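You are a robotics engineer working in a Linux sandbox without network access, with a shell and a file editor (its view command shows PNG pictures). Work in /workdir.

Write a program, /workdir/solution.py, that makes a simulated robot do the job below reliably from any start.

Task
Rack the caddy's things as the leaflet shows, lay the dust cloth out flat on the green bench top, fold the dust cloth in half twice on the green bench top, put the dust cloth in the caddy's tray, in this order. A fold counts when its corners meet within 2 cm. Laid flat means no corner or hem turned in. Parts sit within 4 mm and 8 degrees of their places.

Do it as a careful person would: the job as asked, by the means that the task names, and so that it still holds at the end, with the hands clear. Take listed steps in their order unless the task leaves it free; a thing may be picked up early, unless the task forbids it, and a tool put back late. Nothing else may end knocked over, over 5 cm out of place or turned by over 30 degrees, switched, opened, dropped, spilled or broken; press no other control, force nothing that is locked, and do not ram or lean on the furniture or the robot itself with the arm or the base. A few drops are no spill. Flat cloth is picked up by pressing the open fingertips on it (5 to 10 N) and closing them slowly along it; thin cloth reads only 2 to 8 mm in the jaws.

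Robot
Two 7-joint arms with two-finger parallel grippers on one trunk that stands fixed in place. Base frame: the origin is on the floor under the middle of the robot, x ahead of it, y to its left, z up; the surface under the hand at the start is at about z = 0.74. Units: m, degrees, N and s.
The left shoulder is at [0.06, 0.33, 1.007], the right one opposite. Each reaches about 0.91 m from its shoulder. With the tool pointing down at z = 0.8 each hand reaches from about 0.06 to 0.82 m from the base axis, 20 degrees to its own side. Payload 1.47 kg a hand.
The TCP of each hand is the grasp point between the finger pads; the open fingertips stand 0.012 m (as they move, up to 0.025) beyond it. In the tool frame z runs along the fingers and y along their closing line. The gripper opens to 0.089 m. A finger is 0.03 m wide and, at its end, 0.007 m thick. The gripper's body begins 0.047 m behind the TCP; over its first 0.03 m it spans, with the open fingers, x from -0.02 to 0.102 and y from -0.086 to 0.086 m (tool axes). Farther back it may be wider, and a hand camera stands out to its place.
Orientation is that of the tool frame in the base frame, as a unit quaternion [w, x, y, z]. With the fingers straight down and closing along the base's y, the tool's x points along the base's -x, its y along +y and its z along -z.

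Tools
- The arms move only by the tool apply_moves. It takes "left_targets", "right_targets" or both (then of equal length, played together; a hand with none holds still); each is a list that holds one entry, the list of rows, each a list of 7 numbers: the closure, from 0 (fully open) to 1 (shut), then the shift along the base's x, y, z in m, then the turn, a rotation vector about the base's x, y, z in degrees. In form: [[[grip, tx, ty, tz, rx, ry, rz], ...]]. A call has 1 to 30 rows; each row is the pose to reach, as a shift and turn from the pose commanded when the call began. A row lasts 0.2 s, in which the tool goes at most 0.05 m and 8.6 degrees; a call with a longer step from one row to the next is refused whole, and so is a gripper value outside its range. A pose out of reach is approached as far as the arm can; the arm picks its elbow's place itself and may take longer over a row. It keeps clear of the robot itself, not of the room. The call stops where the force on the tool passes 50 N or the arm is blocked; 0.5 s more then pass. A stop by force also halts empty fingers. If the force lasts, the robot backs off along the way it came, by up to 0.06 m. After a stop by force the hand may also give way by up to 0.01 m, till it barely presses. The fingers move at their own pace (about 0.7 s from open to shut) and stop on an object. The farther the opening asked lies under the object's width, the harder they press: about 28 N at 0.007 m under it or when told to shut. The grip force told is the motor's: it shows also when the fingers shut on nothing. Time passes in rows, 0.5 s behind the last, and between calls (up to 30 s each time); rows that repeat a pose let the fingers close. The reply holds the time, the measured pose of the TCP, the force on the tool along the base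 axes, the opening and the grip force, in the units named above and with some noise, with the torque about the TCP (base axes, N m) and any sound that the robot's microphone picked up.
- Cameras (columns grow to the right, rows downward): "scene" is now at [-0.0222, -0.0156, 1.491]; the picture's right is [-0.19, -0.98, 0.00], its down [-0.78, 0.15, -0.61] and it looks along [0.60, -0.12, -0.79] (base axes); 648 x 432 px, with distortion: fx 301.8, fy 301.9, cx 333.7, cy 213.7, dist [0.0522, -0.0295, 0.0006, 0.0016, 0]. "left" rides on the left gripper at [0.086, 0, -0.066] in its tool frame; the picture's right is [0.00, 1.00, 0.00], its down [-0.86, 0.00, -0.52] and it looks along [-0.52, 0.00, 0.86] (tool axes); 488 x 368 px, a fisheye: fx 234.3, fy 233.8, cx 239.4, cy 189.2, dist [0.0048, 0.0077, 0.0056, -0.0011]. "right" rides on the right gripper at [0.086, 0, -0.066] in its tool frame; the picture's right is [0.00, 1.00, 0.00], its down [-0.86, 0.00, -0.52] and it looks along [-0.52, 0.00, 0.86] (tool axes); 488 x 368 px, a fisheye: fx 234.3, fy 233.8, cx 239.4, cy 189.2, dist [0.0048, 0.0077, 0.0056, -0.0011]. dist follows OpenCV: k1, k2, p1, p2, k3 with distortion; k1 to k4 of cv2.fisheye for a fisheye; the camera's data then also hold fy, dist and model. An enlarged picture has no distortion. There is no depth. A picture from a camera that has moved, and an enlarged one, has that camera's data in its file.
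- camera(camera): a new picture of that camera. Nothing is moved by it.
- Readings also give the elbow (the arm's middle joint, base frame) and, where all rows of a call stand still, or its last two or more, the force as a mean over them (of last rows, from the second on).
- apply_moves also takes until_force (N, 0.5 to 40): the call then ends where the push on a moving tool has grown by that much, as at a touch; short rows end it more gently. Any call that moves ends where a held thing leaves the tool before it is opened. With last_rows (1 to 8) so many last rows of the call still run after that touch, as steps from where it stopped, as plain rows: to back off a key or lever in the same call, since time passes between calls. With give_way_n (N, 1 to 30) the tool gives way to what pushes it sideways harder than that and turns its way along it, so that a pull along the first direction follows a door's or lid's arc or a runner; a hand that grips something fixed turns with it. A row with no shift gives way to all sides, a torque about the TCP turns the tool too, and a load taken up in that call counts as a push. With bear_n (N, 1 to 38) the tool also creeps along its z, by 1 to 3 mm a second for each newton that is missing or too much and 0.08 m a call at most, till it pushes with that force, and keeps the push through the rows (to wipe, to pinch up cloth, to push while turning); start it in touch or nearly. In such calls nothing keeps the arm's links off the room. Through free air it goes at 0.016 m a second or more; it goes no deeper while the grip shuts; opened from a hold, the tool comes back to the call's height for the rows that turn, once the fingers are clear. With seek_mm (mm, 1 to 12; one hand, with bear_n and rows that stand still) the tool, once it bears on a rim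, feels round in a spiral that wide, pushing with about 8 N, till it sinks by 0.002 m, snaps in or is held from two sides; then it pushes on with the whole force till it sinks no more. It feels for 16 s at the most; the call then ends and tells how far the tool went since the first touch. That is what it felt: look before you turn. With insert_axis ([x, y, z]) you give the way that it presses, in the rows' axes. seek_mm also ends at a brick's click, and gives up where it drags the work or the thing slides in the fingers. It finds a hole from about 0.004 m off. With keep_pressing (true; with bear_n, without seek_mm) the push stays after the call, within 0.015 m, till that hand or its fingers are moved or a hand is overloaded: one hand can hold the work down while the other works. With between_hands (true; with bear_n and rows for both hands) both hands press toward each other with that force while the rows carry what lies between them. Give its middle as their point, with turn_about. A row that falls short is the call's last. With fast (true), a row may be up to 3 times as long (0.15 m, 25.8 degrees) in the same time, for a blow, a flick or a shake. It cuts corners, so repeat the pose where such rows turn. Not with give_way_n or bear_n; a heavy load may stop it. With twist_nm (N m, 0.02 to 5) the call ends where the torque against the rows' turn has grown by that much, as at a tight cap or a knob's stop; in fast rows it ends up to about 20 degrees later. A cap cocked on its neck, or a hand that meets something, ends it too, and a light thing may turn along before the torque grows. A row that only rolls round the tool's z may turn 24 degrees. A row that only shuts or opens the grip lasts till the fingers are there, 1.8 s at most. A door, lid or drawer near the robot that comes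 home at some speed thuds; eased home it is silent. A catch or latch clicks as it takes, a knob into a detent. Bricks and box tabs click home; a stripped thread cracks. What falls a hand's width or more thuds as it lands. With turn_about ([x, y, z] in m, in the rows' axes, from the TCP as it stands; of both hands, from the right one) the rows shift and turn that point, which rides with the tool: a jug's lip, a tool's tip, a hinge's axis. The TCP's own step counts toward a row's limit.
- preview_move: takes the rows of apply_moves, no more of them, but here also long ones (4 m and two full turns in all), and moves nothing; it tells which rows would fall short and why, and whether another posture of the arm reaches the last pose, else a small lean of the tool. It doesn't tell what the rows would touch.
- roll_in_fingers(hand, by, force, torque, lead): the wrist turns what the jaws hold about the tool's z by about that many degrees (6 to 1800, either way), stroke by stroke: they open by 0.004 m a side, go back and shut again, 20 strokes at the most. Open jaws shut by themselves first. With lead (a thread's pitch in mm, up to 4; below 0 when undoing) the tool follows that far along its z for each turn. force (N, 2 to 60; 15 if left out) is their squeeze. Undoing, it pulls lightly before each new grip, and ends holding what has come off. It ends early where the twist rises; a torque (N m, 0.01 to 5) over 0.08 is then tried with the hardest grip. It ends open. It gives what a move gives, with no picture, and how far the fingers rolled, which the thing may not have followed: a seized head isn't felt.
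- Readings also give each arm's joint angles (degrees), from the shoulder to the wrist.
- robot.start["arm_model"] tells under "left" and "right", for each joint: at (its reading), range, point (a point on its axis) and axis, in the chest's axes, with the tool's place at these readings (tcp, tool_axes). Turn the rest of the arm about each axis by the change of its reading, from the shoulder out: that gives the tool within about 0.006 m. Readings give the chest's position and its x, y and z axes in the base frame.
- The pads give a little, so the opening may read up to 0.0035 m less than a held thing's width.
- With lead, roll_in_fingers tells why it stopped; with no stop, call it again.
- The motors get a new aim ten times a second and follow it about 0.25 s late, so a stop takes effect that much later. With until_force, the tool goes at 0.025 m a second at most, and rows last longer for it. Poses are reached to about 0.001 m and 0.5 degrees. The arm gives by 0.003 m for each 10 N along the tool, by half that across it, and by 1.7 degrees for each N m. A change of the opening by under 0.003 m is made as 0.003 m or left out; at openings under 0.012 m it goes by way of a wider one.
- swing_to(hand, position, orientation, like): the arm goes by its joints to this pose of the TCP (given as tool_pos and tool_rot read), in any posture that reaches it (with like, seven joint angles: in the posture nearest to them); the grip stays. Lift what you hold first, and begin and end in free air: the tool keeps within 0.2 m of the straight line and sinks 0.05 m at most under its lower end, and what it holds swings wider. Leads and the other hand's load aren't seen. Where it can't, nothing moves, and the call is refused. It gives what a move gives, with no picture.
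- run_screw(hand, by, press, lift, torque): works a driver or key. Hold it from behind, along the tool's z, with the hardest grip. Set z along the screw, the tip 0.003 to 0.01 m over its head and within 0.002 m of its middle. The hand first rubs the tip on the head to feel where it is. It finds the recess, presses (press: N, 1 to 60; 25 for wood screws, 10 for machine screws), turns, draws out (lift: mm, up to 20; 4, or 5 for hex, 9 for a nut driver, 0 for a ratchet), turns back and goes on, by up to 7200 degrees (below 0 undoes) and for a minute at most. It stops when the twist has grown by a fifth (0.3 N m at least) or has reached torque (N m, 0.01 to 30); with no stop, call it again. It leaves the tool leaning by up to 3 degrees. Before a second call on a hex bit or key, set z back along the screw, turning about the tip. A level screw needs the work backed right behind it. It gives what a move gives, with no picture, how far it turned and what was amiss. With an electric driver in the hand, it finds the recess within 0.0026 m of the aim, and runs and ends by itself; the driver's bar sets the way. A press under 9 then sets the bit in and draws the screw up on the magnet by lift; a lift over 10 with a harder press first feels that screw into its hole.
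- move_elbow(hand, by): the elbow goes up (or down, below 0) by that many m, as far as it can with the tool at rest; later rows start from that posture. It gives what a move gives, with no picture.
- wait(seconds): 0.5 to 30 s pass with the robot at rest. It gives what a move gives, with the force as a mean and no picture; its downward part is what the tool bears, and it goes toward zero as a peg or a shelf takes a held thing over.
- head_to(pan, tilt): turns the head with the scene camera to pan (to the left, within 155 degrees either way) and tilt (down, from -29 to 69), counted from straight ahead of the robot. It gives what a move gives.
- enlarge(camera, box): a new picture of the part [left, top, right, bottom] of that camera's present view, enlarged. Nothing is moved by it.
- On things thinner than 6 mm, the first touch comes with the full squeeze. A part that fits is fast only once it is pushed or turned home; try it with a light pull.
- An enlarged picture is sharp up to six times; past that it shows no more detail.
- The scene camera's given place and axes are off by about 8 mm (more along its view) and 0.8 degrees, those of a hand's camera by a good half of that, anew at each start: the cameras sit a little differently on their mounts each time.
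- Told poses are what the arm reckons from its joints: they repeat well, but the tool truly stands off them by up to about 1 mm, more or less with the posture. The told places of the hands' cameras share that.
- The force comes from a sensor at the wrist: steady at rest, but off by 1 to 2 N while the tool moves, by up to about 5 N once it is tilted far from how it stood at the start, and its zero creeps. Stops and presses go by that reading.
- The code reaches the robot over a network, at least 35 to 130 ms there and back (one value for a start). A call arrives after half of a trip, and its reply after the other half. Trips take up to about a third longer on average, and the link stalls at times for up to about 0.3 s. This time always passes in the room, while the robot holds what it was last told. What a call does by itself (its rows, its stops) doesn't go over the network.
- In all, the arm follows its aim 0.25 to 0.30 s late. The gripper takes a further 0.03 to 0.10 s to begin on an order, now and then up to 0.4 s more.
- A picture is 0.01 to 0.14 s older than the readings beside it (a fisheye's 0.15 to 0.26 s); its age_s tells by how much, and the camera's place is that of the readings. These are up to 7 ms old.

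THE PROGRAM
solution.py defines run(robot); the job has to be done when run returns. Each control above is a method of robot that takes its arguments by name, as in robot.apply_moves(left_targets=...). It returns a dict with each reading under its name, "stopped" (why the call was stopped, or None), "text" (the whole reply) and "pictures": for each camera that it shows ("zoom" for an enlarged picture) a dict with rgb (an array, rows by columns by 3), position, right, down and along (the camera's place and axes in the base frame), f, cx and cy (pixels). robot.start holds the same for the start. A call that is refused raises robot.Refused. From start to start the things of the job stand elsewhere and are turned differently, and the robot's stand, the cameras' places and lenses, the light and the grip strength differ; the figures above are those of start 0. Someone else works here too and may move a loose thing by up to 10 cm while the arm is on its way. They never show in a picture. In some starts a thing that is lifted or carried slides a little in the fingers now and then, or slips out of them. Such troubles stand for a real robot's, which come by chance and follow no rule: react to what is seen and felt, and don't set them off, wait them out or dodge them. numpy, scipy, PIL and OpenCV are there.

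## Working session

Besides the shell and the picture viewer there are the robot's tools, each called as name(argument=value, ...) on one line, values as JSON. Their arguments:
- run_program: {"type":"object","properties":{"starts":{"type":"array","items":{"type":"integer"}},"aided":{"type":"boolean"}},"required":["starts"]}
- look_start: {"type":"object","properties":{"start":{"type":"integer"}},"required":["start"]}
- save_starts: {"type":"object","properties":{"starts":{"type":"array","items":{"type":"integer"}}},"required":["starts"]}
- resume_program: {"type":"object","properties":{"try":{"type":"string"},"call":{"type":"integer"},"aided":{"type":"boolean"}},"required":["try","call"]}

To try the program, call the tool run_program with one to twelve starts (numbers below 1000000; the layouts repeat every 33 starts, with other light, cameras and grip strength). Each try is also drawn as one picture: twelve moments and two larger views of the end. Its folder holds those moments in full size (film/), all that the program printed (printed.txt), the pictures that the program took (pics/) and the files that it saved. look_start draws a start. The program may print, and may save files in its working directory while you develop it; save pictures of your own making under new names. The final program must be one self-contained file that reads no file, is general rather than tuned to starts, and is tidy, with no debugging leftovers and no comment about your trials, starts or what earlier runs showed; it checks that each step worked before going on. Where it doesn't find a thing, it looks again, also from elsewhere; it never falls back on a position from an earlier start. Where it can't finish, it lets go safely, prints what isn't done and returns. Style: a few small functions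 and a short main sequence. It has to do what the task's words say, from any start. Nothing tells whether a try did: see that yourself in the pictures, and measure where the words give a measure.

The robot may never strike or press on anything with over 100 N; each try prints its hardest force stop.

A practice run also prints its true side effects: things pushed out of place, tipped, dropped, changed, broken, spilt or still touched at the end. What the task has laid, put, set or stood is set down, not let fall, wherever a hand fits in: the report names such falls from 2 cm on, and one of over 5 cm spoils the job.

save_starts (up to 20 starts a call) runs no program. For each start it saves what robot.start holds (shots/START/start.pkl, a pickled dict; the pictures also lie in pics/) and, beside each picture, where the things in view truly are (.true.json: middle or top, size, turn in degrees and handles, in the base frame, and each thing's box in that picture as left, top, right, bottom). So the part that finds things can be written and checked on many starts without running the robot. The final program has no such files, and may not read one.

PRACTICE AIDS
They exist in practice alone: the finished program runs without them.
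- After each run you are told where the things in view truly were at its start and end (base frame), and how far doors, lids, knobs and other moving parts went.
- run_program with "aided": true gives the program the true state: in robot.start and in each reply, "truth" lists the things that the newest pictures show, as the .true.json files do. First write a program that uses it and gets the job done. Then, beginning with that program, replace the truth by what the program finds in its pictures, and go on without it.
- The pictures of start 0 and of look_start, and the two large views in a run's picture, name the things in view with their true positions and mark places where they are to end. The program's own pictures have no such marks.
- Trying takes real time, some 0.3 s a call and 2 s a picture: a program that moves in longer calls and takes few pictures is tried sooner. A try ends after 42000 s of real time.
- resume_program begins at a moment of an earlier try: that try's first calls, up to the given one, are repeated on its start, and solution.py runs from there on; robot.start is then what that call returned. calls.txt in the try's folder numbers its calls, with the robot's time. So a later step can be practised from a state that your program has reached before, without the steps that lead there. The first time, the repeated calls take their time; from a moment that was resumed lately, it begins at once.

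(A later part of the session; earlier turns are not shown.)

run_program(starts=[1089,1091,1093,1096,1099,1101,1103,1105,1108,1111,1116,1121], aided=true)

```text
start 1089: the program ran to its end; ended at 502 s after 260 calls; force stops 0; side effects: none; picture: runs/052_start1089/film.png
truly, at the start (base frame, m): blue tester pot middle [0.452, -0.427, 0.774], turned -7.0 degrees; green tester pot middle [0.47, -0.282, 0.774], turned -7.0 degrees; red tester pot middle [0.615, -0.301, 0.774], turned -7.0 degrees; roller sleeve middle [0.606, -0.373, 0.796], turned -97.0 degrees; roller sleeve middle [0.597, -0.445, 0.796], turned -97.0 degrees; yellow edging tape middle [0.538, -0.324, 0.758], turned -97.0 degrees; purple edging tape middle [0.528, -0.404, 0.758], turned -97.0 degrees; sanding sponge middle [0.461, -0.355, 0.783], turned 173.0 degrees; dust cloth middle [0.606, 0.198, 0.757], its own corners [[0.7, 0.322, 0.745], [0.493, 0.284, 0.745], [0.498, 0.08, 0.755], [0.723, 0.114, 0.745]], 43% lying open; green bench top top [0.721, -0.12, 0.74], turned -90.0 degrees; caddy's tray top [0.533, -0.364, 0.746], turned -97.0 degrees; cloth tray middle [0.607, 0.196, 0.748], turned -81.0 degrees; paint caddy middle [0.59, -0.371, 0.775], turned -97.0 degrees
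truly, at the end (base frame, m): blue tester pot middle [0.689, -0.319, 0.774], turned 63.0 degrees; green tester pot middle [0.677, -0.39, 0.774], turned 77.0 degrees; red tester pot middle [0.666, -0.461, 0.774], turned 65.0 degrees; roller sleeve middle [0.746, -0.309, 0.816], turned -104.0 degrees; roller sleeve middle [0.719, -0.487, 0.816], turned -94.0 degrees; yellow edging tape middle [0.739, -0.362, 0.778], turned -128.0 degrees; purple edging tape middle [0.738, -0.362, 0.802], turned -107.0 degrees; sanding sponge middle [0.728, -0.428, 0.783], turned 82.0 degrees; dust cloth middle [0.534, -0.357, 0.753], its own corners [[0.465, -0.275, 0.747], [0.463, -0.283, 0.748], [0.455, -0.279, 0.75], [0.463, -0.282, 0.753]], 25% lying open; green bench top top [0.721, -0.12, 0.74], turned -90.0 degrees; caddy's tray top [0.533, -0.367, 0.746], turned -98.0 degrees

start 1091: the program ran to its end; ended at 549 s after 285 calls; force stops 0; side effects: none; picture: runs/052_start1091/film.png
truly, at the start (base frame, m): blue tester pot middle [0.77, -0.356, 0.774], turned 174.0 degrees; green tester pot middle [0.755, -0.501, 0.774], turned 174.0 degrees; red tester pot middle [0.61, -0.487, 0.774], turned 174.0 degrees; roller sleeve middle [0.617, -0.414, 0.796], turned 84.0 degrees; roller sleeve middle [0.625, -0.342, 0.796], turned 84.0 degrees; yellow edging tape middle [0.686, -0.461, 0.758], turned 84.0 degrees; purple edging tape middle [0.694, -0.382, 0.758], turned 84.0 degrees; sanding sponge middle [0.763, -0.429, 0.783], turned -6.0 degrees; dust cloth middle [0.575, 0.127, 0.757], its own corners [[0.709, 0.208, 0.745], [0.502, 0.249, 0.745], [0.431, 0.059, 0.755], [0.652, 0.006, 0.745]], 43% lying open; green bench top top [0.721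, -0.12, 0.74], turned -90.0 degrees; caddy's tray top [0.69, -0.421, 0.746], turned 84.0 degrees; cloth tray middle [0.575, 0.125, 0.748], turned -103.0 degrees
truly, at the end (base frame, m): blue tester pot middle [0.535, -0.487, 0.774], turned -95.0 degrees; green tester pot middle [0.542, -0.415, 0.774], turned -100.0 degrees; red tester pot middle [0.547, -0.343, 0.774], turned -127.0 degrees; roller sleeve middle [0.494, -0.32, 0.816], turned 88.0 degrees; roller sleeve middle [0.477, -0.499, 0.816], turned 88.0 degrees; yellow edging tape middle [0.482, -0.445, 0.778], turned 26.0 degrees; purple edging tape middle [0.482, -0.445, 0.802], turned 74.0 degrees; sanding sponge middle [0.489, -0.38, 0.783], turned 85.0 degrees; dust cloth middle [0.707, -0.434, 0.755], its own corners [[0.779, -0.353, 0.747], [0.771, -0.355, 0.749], [0.771, -0.35, 0.752], [0.77, -0.359, 0.755]], 23% lying open; green bench top top [0.721, -0.12, 0.74], turned -90.0 degrees; caddy's tray top [0.687, -0.428, 0.746], turned 85.0 degrees

start 1093: the program ran to its end; ended at 545 s after 280 calls; force stops 0; side effects: none; picture: runs/052_start1093/film.png
truly, at the start (base frame, m): blue tester pot middle [0.593, -0.114, 0.774], turned -105.0 degrees; green tester pot middle [0.734, -0.152, 0.774], turned -105.0 degrees; red tester pot middle [0.695, -0.293, 0.774], turned -105.0 degrees; roller sleeve middle [0.625, -0.274, 0.796], turned 165.0 degrees; roller sleeve middle [0.554, -0.255, 0.796], turned 165.0 degrees; yellow edging tape middle [0.683, -0.214, 0.758], turned 165.0 degrees; purple edging tape middle [0.605, -0.193, 0.758], turned 165.0 degrees; sanding sponge middle [0.663, -0.133, 0.783], turned 75.0 degrees; dust cloth middle [0.607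, 0.275, 0.757], its own corners [[0.651, 0.425, 0.745], [0.471, 0.315, 0.745], [0.547, 0.126, 0.755], [0.746, 0.238, 0.745]], 43% lying open; green bench top top [0.721, -0.02, 0.74], turned -90.0 degrees; caddy's tray top [0.644, -0.204, 0.746], turned 165.0 degrees; cloth tray middle [0.608, 0.273, 0.748], turned -60.0 degrees
truly, at the end (base frame, m): blue tester pot middle [0.676, -0.369, 0.774], turned -18.0 degrees; green tester pot middle [0.609, -0.35, 0.774], turned -32.0 degrees; red tester pot middle [0.54, -0.331, 0.774], turned -65.0 degrees; roller sleeve middle [0.507, -0.379, 0.816], turned 162.0 degrees; roller sleeve middle [0.679, -0.427, 0.816], turned 161.0 degrees; yellow edging tape middle [0.627, -0.414, 0.778], turned 138.0 degrees; purple edging tape middle [0.626, -0.413, 0.802], turned 160.0 degrees; sanding sponge middle [0.565, -0.397, 0.783], turned 164.0 degrees; dust cloth middle [0.65, -0.197, 0.754], its own corners [[0.585, -0.107, 0.747], [0.587, -0.114, 0.749], [0.584, -0.114, 0.75], [0.596, -0.11, 0.752]], 25% lying open; green bench top top [0.721, -0.02, 0.74], turned -90.0 degrees; caddy's tray top [0.648, -0.207, 0.746], turned 164.0 degrees

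start 1096: the program ran to its end; ended at 492 s after 263 calls; force stops 0; side effects: none; picture: runs/052_start1096/film.png
truly, at the start (base frame, m): blue tester pot middle [0.424, -0.289, 0.774], turned -80.0 degrees; green tester pot middle [0.568, -0.265, 0.774], turned -80.0 degrees; red tester pot middle [0.592, -0.409, 0.774], turned -80.0 degrees; roller sleeve middle [0.52, -0.421, 0.796], turned -170.0 degrees; roller sleeve middle [0.448, -0.433, 0.796], turned -170.0 degrees; yellow edging tape middle [0.547, -0.342, 0.758], turned -170.0 degrees; purple edging tape middle [0.468, -0.355, 0.758], turned -170.0 degrees; sanding sponge middle [0.496, -0.277, 0.783], turned 100.0 degrees; dust cloth middle [0.6, 0.289, 0.757], its own corners [[0.718, 0.391, 0.745], [0.507, 0.397, 0.745], [0.469, 0.197, 0.755], [0.697, 0.183, 0.745]], 42% lying open; green bench top top [0.671, -0.02, 0.74], turned -90.0 degrees; caddy's tray top [0.508, -0.349, 0.746], turned -170.0 degrees; paint caddy middle [0.517, -0.405, 0.775], turned -170.0 degrees; cloth tray middle [0.6, 0.287, 0.748], turned -93.0 degrees; leaflet middle [0.808, -0.07, 0.873], turned -95.0 degrees
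truly, at the end (base frame, m): blue tester pot middle [0.602, -0.491, 0.774], turned 10.0 degrees; green tester pot middle [0.532, -0.503, 0.774], turned 2.0 degrees; red tester pot middle [0.46, -0.514, 0.774], turned -36.0 degrees; roller sleeve middle [0.453, -0.572, 0.816], turned -172.0 degrees; roller sleeve middle [0.629, -0.542, 0.816], turned -171.0 degrees; yellow edging tape middle [0.575, -0.552, 0.778], turned 163.0 degrees; purple edging tape middle [0.575, -0.552, 0.802], turned -176.0 degrees; sanding sponge middle [0.513, -0.563, 0.783], turned 9.0 degrees; dust cloth middle [0.508, -0.347, 0.755], its own corners [[0.416, -0.29, 0.747], [0.416, -0.301, 0.748], [0.412, -0.313, 0.75], [0.418, -0.299, 0.753]], 23% lying open; green bench top top [0.671, -0.02, 0.74], turned -90.0 degrees; caddy's tray top [0.507, -0.357, 0.746], turned -171.0 degrees

start 1099: the program ran to its end; ended at 517 s after 260 calls; force stops 0; side effects: none; picture: runs/052_start1099/film.png
truly, at the start (base frame, m): blue tester pot middle [0.452, -0.516, 0.774], turned -1.0 degrees; green tester pot middle [0.454, -0.37, 0.774], turned -1.0 degrees; red tester pot middle [0.6, -0.372, 0.774], turned -1.0 degrees; roller sleeve middle [0.599, -0.445, 0.796], turned -91.0 degrees; roller sleeve middle [0.598, -0.518, 0.796], turned -91.0 degrees; yellow edging tape middle [0.527, -0.404, 0.758], turned -91.0 degrees; purple edging tape middle [0.525, -0.484, 0.758], turned -91.0 degrees; sanding sponge middle [0.453, -0.443, 0.783], turned 179.0 degrees; dust cloth middle [0.587, 0.28, 0.757], its own corners [[0.711, 0.375, 0.745], [0.501, 0.392, 0.745], [0.452, 0.195, 0.755], [0.678, 0.169, 0.745]], 42% lying open; green bench top top [0.721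, -0.02, 0.74], turned -90.0 degrees; caddy's tray top [0.526, -0.444, 0.746], turned -91.0 degrees; paint caddy middle [0.583, -0.445, 0.775], turned -91.0 degrees; cloth tray middle [0.587, 0.278, 0.748], turned -96.0 degrees
truly, at the end (base frame, m): blue tester pot middle [0.672, -0.376, 0.774], turned -83.0 degrees; green tester pot middle [0.671, -0.45, 0.774], turned -83.0 degrees; red tester pot middle [0.669, -0.522, 0.774], turned -23.0 degrees; roller sleeve middle [0.728, -0.359, 0.816], turned -93.0 degrees; roller sleeve middle [0.725, -0.539, 0.816], turned -92.0 degrees; yellow edging tape middle [0.727, -0.414, 0.778], turned -43.0 degrees; purple edging tape middle [0.727, -0.414, 0.802], turned -73.0 degrees; sanding sponge middle [0.726, -0.479, 0.783], turned 90.0 degrees; dust cloth middle [0.521, -0.44, 0.755], its own corners [[0.444, -0.365, 0.747], [0.444, -0.373, 0.749], [0.44, -0.368, 0.751], [0.444, -0.37, 0.753]], 23% lying open; green bench top top [0.721, -0.02, 0.74], turned -90.0 degrees; caddy's tray top [0.524, -0.446, 0.746], turned -91.0 degrees

start 1101: the program ran to its end; ended at 541 s after 274 calls; force stops 0; side effects: none; picture: runs/052_start1101/film.png
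truly, at the start (base frame, m): blue tester pot middle [0.621, -0.763, 0.774], turned 63.0 degrees; green tester pot middle [0.491, -0.697, 0.774], turned 63.0 degrees; red tester pot middle [0.556, -0.567, 0.774], turned 63.0 degrees; roller sleeve middle [0.621, -0.599, 0.796], turned -27.0 degrees; roller sleeve middle [0.687, -0.632, 0.796], turned -27.0 degrees; yellow edging tape middle [0.553, -0.647, 0.758], turned -27.0 degrees; purple edging tape middle [0.625, -0.683, 0.758], turned -27.0 degrees; sanding sponge middle [0.556, -0.73, 0.783], turned -117.0 degrees; dust cloth middle [0.605, 0.166, 0.757], its own corners [[0.709, 0.282, 0.745], [0.499, 0.261, 0.745], [0.487, 0.057, 0.755], [0.714, 0.072, 0.745]], 42% lying open; green bench top top [0.721, -0.12, 0.74], turned -90.0 degrees; caddy's tray top [0.589, -0.665, 0.746], turned -27.0 degrees; cloth tray middle [0.605, 0.163, 0.748], turned -85.0 degrees; leaflet middle [0.867, -0.013, 0.873], turned -91.0 degrees; paint caddy middle [0.614, -0.614, 0.775], turned -27.0 degrees
truly, at the end (base frame, m): blue tester pot middle [0.585, -0.504, 0.774], turned -23.0 degrees; green tester pot middle [0.65, -0.537, 0.774], turned -19.0 degrees; red tester pot middle [0.714, -0.57, 0.774], turned 38.0 degrees; roller sleeve middle [0.595, -0.445, 0.816], turned -29.0 degrees; roller sleeve middle [0.756, -0.528, 0.816], turned -22.0 degrees; yellow edging tape middle [0.643, -0.469, 0.778], turned 21.0 degrees; purple edging tape middle [0.643, -0.469, 0.802], turned -7.0 degrees; sanding sponge middle [0.702, -0.498, 0.783], turned 153.0 degrees; dust cloth middle [0.59, -0.657, 0.754], its own corners [[0.547, -0.556, 0.747], [0.543, -0.567, 0.749], [0.54, -0.565, 0.75], [0.553, -0.566, 0.752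]], 24% lying open; green bench top top [0.721, -0.12, 0.74], turned -90.0 degrees; caddy's tray top [0.583, -0.667, 0.746], turned -27.0 degrees

start 1103: the program ran to its end; ended at 458 s after 237 calls; force stops 0; side effects: none; picture: runs/052_start1103/film.png
truly, at the start (base frame, m): blue tester pot middle [0.634, -0.597, 0.774], turned 94.0 degrees; green tester pot middle [0.488, -0.607, 0.774], turned 94.0 degrees; red tester pot middle [0.478, -0.462, 0.774], turned 94.0 degrees; roller sleeve middle [0.551, -0.457, 0.796], turned 4.0 degrees; roller sleeve middle [0.624, -0.452, 0.796], turned 4.0 degrees; yellow edging tape middle [0.516, -0.532, 0.758], turned 4.0 degrees; purple edging tape middle [0.596, -0.527, 0.758], turned 4.0 degrees; sanding sponge middle [0.561, -0.602, 0.783], turned -86.0 degrees; dust cloth middle [0.44, 0.289, 0.757], its own corners [[0.544, 0.405, 0.745], [0.335, 0.383, 0.745], [0.323, 0.18, 0.755], [0.55, 0.196, 0.745]], 43% lying open; green bench top top [0.571, 0.03, 0.74], turned -90.0 degrees; caddy's tray top [0.556, -0.53, 0.746], turned 4.0 degrees; leaflet middle [0.72, 0.08, 0.873], turned -94.0 degrees; paint caddy middle [0.552, -0.473, 0.775], turned 4.0 degrees; cloth tray middle [0.441, 0.286, 0.748], turned -85.0 degrees
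truly, at the end (base frame, m): blue tester pot middle [0.475, -0.389, 0.774], turned 2.0 degrees; green tester pot middle [0.547, -0.384, 0.774], turned 12.0 degrees; red tester pot middle [0.618, -0.379, 0.774], turned 67.0 degrees; roller sleeve middle [0.452, -0.334, 0.816], turned 2.0 degrees; roller sleeve middle [0.632, -0.321, 0.816], turned 2.0 degrees; yellow edging tape middle [0.506, -0.33, 0.778], turned 53.0 degrees; purple edging tape middle [0.507, -0.329, 0.802], turned 23.0 degrees; sanding sponge middle [0.572, -0.325, 0.783], turned 4.0 degrees; dust cloth middle [0.55, -0.515, 0.756], its own corners [[0.482, -0.438, 0.747], [0.479, -0.445, 0.748], [0.475, -0.439, 0.747], [0.479, -0.446, 0.754]], 24% lying open; green bench top top [0.571, 0.03, 0.74], turned -90.0 degrees; caddy's tray top [0.556, -0.53, 0.746], turned 4.0 degrees

start 1105: the program ran to its end; ended at 503 s after 261 calls; force stops 0; side effects: none; picture: runs/052_start1105/film.png
truly, at the start (base frame, m): blue tester pot middle [0.531, -0.4, 0.774], turned -81.0 degrees; green tester pot middle [0.676, -0.377, 0.774], turned -81.0 degrees; red tester pot middle [0.699, -0.521, 0.774], turned -81.0 degrees; roller sleeve middle [0.627, -0.533, 0.796], turned -171.0 degrees; roller sleeve middle [0.554, -0.544, 0.796], turned -171.0 degrees; yellow edging tape middle [0.655, -0.454, 0.758], turned -171.0 degrees; purple edging tape middle [0.575, -0.467, 0.758], turned -171.0 degrees; sanding sponge middle [0.603, -0.389, 0.783], turned 99.0 degrees; dust cloth middle [0.597, 0.217, 0.757], its own corners [[0.739, 0.282, 0.745], [0.537, 0.345, 0.745], [0.446, 0.163, 0.755], [0.661, 0.088, 0.745]], 43% lying open; green bench top top [0.721, -0.12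, 0.74], turned -90.0 degrees; caddy's tray top [0.615, -0.461, 0.746], turned -171.0 degrees; cloth tray middle [0.596, 0.214, 0.748], turned -109.0 degrees; paint caddy middle [0.624, -0.517, 0.775], turned -171.0 degrees
truly, at the end (base frame, m): blue tester pot middle [0.708, -0.595, 0.774], turned 1.0 degrees; green tester pot middle [0.636, -0.603, 0.774], turned -9.0 degrees; red tester pot middle [0.564, -0.613, 0.774], turned -32.0 degrees; roller sleeve middle [0.733, -0.647, 0.816], turned -175.0 degrees; roller sleeve middle [0.555, -0.671, 0.816], turned -176.0 degrees; yellow edging tape middle [0.679, -0.654, 0.778], turned 157.0 degrees; purple edging tape middle [0.68, -0.654, 0.802], turned 178.0 degrees; sanding sponge middle [0.614, -0.662, 0.783], turned 8.0 degrees; dust cloth middle [0.634, -0.453, 0.755], its own corners [[0.689, -0.361, 0.747], [0.678, -0.363, 0.75], [0.672, -0.361, 0.753], [0.68, -0.371, 0.755]], 22% lying open; green bench top top [0.721, -0.12, 0.74], turned -90.0 degrees; caddy's tray top [0.617, -0.458, 0.746], turned -172.0 degrees

start 1108: the program ran to its end; ended at 476 s after 241 calls; force stops 0; side effects: none; picture: runs/052_start1108/film.png
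truly, at the start (base frame, m): blue tester pot middle [0.523, -0.328, 0.774], turned -118.0 degrees; green tester pot middle [0.652, -0.396, 0.774], turned -118.0 degrees; red tester pot middle [0.584, -0.525, 0.774], turned -118.0 degrees; roller sleeve middle [0.52, -0.491, 0.796], turned 152.0 degrees; roller sleeve middle [0.455, -0.457, 0.796], turned 152.0 degrees; yellow edging tape middle [0.589, -0.445, 0.758], turned 152.0 degrees; purple edging tape middle [0.518, -0.408, 0.758], turned 152.0 degrees; sanding sponge middle [0.588, -0.362, 0.783], turned 62.0 degrees; dust cloth middle [0.611, 0.32, 0.757], its own corners [[0.735, 0.415, 0.745], [0.525, 0.434, 0.745], [0.475, 0.236, 0.755], [0.701, 0.208, 0.745]], 43% lying open; green bench top top [0.771, -0.02, 0.74], turned -90.0 degrees; caddy's tray top [0.554, -0.427, 0.746], turned 152.0 degrees; paint caddy middle [0.527, -0.477, 0.775], turned 152.0 degrees
truly, at the end (base frame, m): blue tester pot middle [0.548, -0.59, 0.774], turned -26.0 degrees; green tester pot middle [0.485, -0.557, 0.774], turned -30.0 degrees; red tester pot middle [0.42, -0.522, 0.774], turned -71.0 degrees; roller sleeve middle [0.379, -0.564, 0.816], turned 154.0 degrees; roller sleeve middle [0.538, -0.648, 0.816], turned 154.0 degrees; yellow edging tape middle [0.491, -0.624, 0.778], turned 123.0 degrees; purple edging tape middle [0.491, -0.623, 0.802], turned 144.0 degrees; sanding sponge middle [0.432, -0.593, 0.783], turned -28.0 degrees; dust cloth middle [0.559, -0.415, 0.754], its own corners [[0.516, -0.315, 0.747], [0.514, -0.325, 0.749], [0.514, -0.319, 0.751], [0.526, -0.32, 0.753]], 25% lying open; green bench top top [0.771, -0.02, 0.74], turned -90.0 degrees; caddy's tray top [0.554, -0.427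, 0.746], turned 152.0 degrees

start 1111: the program ran to its end; ended at 553 s after 296 calls; force stops 0; side effects: none; picture: runs/052_start1111/film.png
truly, at the start (base frame, m): blue tester pot middle [0.574, -0.645, 0.774], turned 54.0 degrees; green tester pot middle [0.455, -0.56, 0.774], turned 54.0 degrees; red tester pot middle [0.54, -0.441, 0.774], turned 54.0 degrees; roller sleeve middle [0.6, -0.484, 0.796], turned -36.0 degrees; roller sleeve middle [0.659, -0.526, 0.796], turned -36.0 degrees; yellow edging tape middle [0.524, -0.52, 0.758], turned -36.0 degrees; purple edging tape middle [0.59, -0.566, 0.758], turned -36.0 degrees; sanding sponge middle [0.514, -0.602, 0.783], turned -126.0 degrees; dust cloth middle [0.645, 0.242, 0.757], its own corners [[0.751, 0.356, 0.745], [0.541, 0.339, 0.745], [0.525, 0.135, 0.755], [0.753, 0.147, 0.745]], 43% lying open; green bench top top [0.771, -0.02, 0.74], turned -90.0 degrees; caddy's tray top [0.557, -0.543, 0.746], turned -36.0 degrees
truly, at the end (base frame, m): blue tester pot middle [0.576, -0.382, 0.774], turned -37.0 degrees; green tester pot middle [0.634, -0.425, 0.774], turned -30.0 degrees; red tester pot middle [0.693, -0.467, 0.774], turned -24.0 degrees; roller sleeve middle [0.593, -0.326, 0.816], turned -37.0 degrees; roller sleeve middle [0.739, -0.432, 0.816], turned -35.0 degrees; yellow edging tape middle [0.639, -0.358, 0.778], turned 13.0 degrees; purple edging tape middle [0.638, -0.356, 0.802], turned -16.0 degrees; sanding sponge middle [0.691, -0.397, 0.783], turned -37.0 degrees; dust cloth middle [0.555, -0.534, 0.751], its own corners [[0.523, -0.423, 0.747], [0.516, -0.431, 0.749], [0.524, -0.426, 0.752], [0.525, -0.432, 0.753]], 27% lying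 open; green bench top top [0.771, -0.02, 0.74], turned -90.0 degrees; caddy's tray top [0.547, -0.544, 0.746], turned -36.0 degrees

start 1116: the program ran to its end; ended at 531 s after 262 calls; force stops 0; side effects: none; picture: runs/052_start1116/film.png
truly, at the start (base frame, m): blue tester pot middle [0.552, -0.232, 0.774], turned -120.0 degrees; green tester pot middle [0.679, -0.304, 0.774], turned -120.0 degrees; red tester pot middle [0.607, -0.431, 0.774], turned -120.0 degrees; roller sleeve middle [0.543, -0.395, 0.796], turned 150.0 degrees; roller sleeve middle [0.48, -0.359, 0.796], turned 150.0 degrees; yellow edging tape middle [0.614, -0.351, 0.758], turned 150.0 degrees; purple edging tape middle [0.544, -0.311, 0.758], turned 150.0 degrees; sanding sponge middle [0.615, -0.268, 0.783], turned 60.0 degrees; dust cloth middle [0.653, 0.314, 0.757], its own corners [[0.779, 0.406, 0.745], [0.569, 0.428, 0.745], [0.516, 0.231, 0.755], [0.742, 0.2, 0.745]], 43% lying open; green bench top top [0.671, -0.02, 0.74], turned -90.0 degrees; caddy's tray top [0.579, -0.331, 0.746], turned 150.0 degrees; paint caddy middle [0.551, -0.381, 0.775], turned 150.0 degrees
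truly, at the end (base frame, m): blue tester pot middle [0.568, -0.499, 0.774], turned -30.0 degrees; green tester pot middle [0.506, -0.462, 0.774], turned -41.0 degrees; red tester pot middle [0.444, -0.427, 0.774], turned -77.0 degrees; roller sleeve middle [0.401, -0.466, 0.816], turned 150.0 degrees; roller sleeve middle [0.556, -0.556, 0.816], turned 156.0 degrees; yellow edging tape middle [0.51, -0.53, 0.778], turned 125.0 degrees; purple edging tape middle [0.509, -0.53, 0.802], turned 146.0 degrees; sanding sponge middle [0.452, -0.497, 0.783], turned 151.0 degrees; dust cloth middle [0.587, -0.325, 0.755], its own corners [[0.545, -0.221, 0.747], [0.544, -0.229, 0.749], [0.541, -0.231, 0.75], [0.556, -0.226, 0.752]], 25% lying open; green bench top top [0.671, -0.02, 0.74], turned -90.0 degrees; caddy's tray top [0.58, -0.334, 0.746], turned 150.0 degrees

start 1121: the program ran to its end; ended at 375 s after 211 calls; force stops 0; side effects: none; picture: runs/052_start1121/film.png
truly, at the start (base frame, m): blue tester pot middle [0.469, -0.366, 0.774], turned -74.0 degrees; green tester pot middle [0.61, -0.325, 0.774], turned -74.0 degrees; red tester pot middle [0.651, -0.465, 0.774], turned -74.0 degrees; roller sleeve middle [0.58, -0.485, 0.796], turned -164.0 degrees; roller sleeve middle [0.51, -0.506, 0.796], turned -164.0 degrees; yellow edging tape middle [0.599, -0.404, 0.758], turned -164.0 degrees; purple edging tape middle [0.521, -0.427, 0.758], turned -164.0 degrees; sanding sponge middle [0.54, -0.345, 0.783], turned 106.0 degrees; dust cloth middle [0.523, 0.187, 0.757], its own corners [[0.638, 0.293, 0.745], [0.427, 0.291, 0.745], [0.396, 0.09, 0.755], [0.624, 0.084, 0.745]], 43% lying open; green bench top top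 [0.671, -0.12, 0.74], turned -90.0 degrees; caddy's tray top [0.56, -0.415, 0.746], turned -164.0 degrees; cloth tray middle [0.523, 0.185, 0.748], turned -91.0 degrees; leaflet middle [0.827, -0.034, 0.873], turned -96.0 degrees; paint caddy middle [0.576, -0.47, 0.775], turned -164.0 degrees
truly, at the end (base frame, m): blue tester pot middle [0.676, -0.62, 0.774], turned 19.0 degrees; green tester pot middle [0.607, -0.641, 0.774], turned 10.0 degrees; red tester pot middle [0.537, -0.663, 0.774], turned -25.0 degrees; roller sleeve middle [0.536, -0.721, 0.816], turned -162.0 degrees; roller sleeve middle [0.709, -0.669, 0.816], turned -161.0 degrees; yellow edging tape middle [0.658, -0.685, 0.778], turned 167.0 degrees; purple edging tape middle [0.657, -0.685, 0.802], turned -171.0 degrees; sanding sponge middle [0.595, -0.703, 0.783], turned -163.0 degrees; dust cloth middle [0.419, -0.135, 0.742], its own corners [[0.361, 0.054, 0.741], [0.36, 0.044, 0.743], [0.323, -0.291, 0.732], [0.323, -0.286, 0.731]], 52% lying open; green bench top top [0.671, -0.12, 0.74], turned -90.0 degrees; caddy's tray top [0.563, -0.502, 0.746], turned -163.0 degrees
```

```bash
cd /workdir; ls dev/src; wc -l dev/src/*.py; tail -30 runs/052_start1121/log.txt; cat runs/052_start1121/printed.txt | tail -8
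```

```text
a_base.py
b_vision.py
c_caddy.py
d_rack.py
e_sight.py
f_cloth.py
g_job.py
  222 dev/src/a_base.py
  140 dev/src/b_vision.py
  187 dev/src/c_caddy.py
  212 dev/src/d_rack.py
   87 dev/src/e_sight.py
  389 dev/src/f_cloth.py
   67 dev/src/g_job.py
 1304 total
take red pot True t=208.6 r:[0.6518, -0.4639, 0.7877] [55.0, 0.0, 0.0] F[-0.2, 0.2, 0.0] T[-0.01, -0.05, 0.0] w0.042 g18.1 
insert ok t=220.0 r:[0.5328, -0.5752, 0.7877] [101.0, -0.0, -0.0] F[0.1, 0.3, 0.3] T[-0.05, -0.04, 0.03] w0.042 g18.4 
survey t 225.2 racked 8 loose 0 [   0.5603   -0.4137 -163.6335]
  cerr [0.3 1.3] 0.4 items bl(-73,146) gr(0,148) pu(-36,203) re(71,147) ro(89,203) ro(-92,203) sa(29,202) ye(-37,203)
RACKED 225.2
survey t 238.1 racked 8 loose 0 [   0.564    -0.5012 -163.1688]
  cerr [1.  0.8] -0.2 items bl(-74,146) gr(-1,146) pu(-36,202) re(72,146) ro(90,202) ro(-91,202) sa(28,202) ye(-37,203)
foot [ 0.376 -0.204]
zone 0.351 -0.137 true 0.351
pinched t=267.7 l:[0.4571, 0.281, 0.7715] [91.0, 0.0, 0.0] F[-0.3, 0.1, -0.3] T[-0.01, -0.04, 0.02] w0.0027 g6.4 r:[0.4246, 0.1155, 0.7752] [91.0, -1.0, 30.0] F[-0.5, 0.5, -0.7] T[0.02, -0.05, -0.06] w0.0025 g22.9 
taut
seen t 295.2 c [ 120. -157.] size [249. 329.] yaw 0.0 area 0.714 dent 91
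   true [[256, 16, 1], [-13, 11, -76], [-8, -313, -83], [237, -325, 1]] top 0.75 open 0.79 spread 422
seen t 318.8 c [ 173. -148.] size [339. 332.] yaw 1.8 area 0.978 dent 12
   true [[348, 31, 1], [6, 19, 1], [10, -316, 1], [350, -306, 1]] top 0.747 open 1.0 spread 484
FLAT
pinched t=336.3 l:[0.5259, 0.004, 0.7647] [-90.0, 0.0, -0.0] F[-0.1, 0.0, -0.9] T[-0.01, -0.02, 0.0] w0.0027 g7.4 r:[0.5272, -0.2872, 0.7663] [90.0, 0.0, 0.0] F[-0.2, -0.1, 0.0] T[0.03, -0.04, 0.0] w0.0025 g22.9 
corner 1 -90 [10.2, 44.9]
corner -1 -90 [-33.8, -297.3]
corner 1 90 [12.7, 56.7]
strip [-0.011  -0.1237 -7.3321] guess [-0.0089 -0.119  -7.    ] corners [0 0]
  peek true [[10, 54, 1], [9, 44, 3], [-28, -291, -8], [-28, -286, -8]] top 0.768 open 0.51 spread 347
FAILED in call swing_to was refused: it found no way there; nothing moved
FAILED in call swing_to was refused: it found no way there; nothing moved
FAILED in call swing_to was refused: it found no way there; nothing moved
FAILED in call swing_to was refused: it found no way there; nothing moved
FAILED in grip_hem the left arm found no way
Stopped, because the left arm found no way. Not done: fold it twice, put it in the tray, slide the caddy back.
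NOTE set down
HOME t 374.9 true [[31, -591, -5], [34, -581, -3], [168, -272, -14], [166, -277, -15]] top 0.758 open 0.52 spread 347
```

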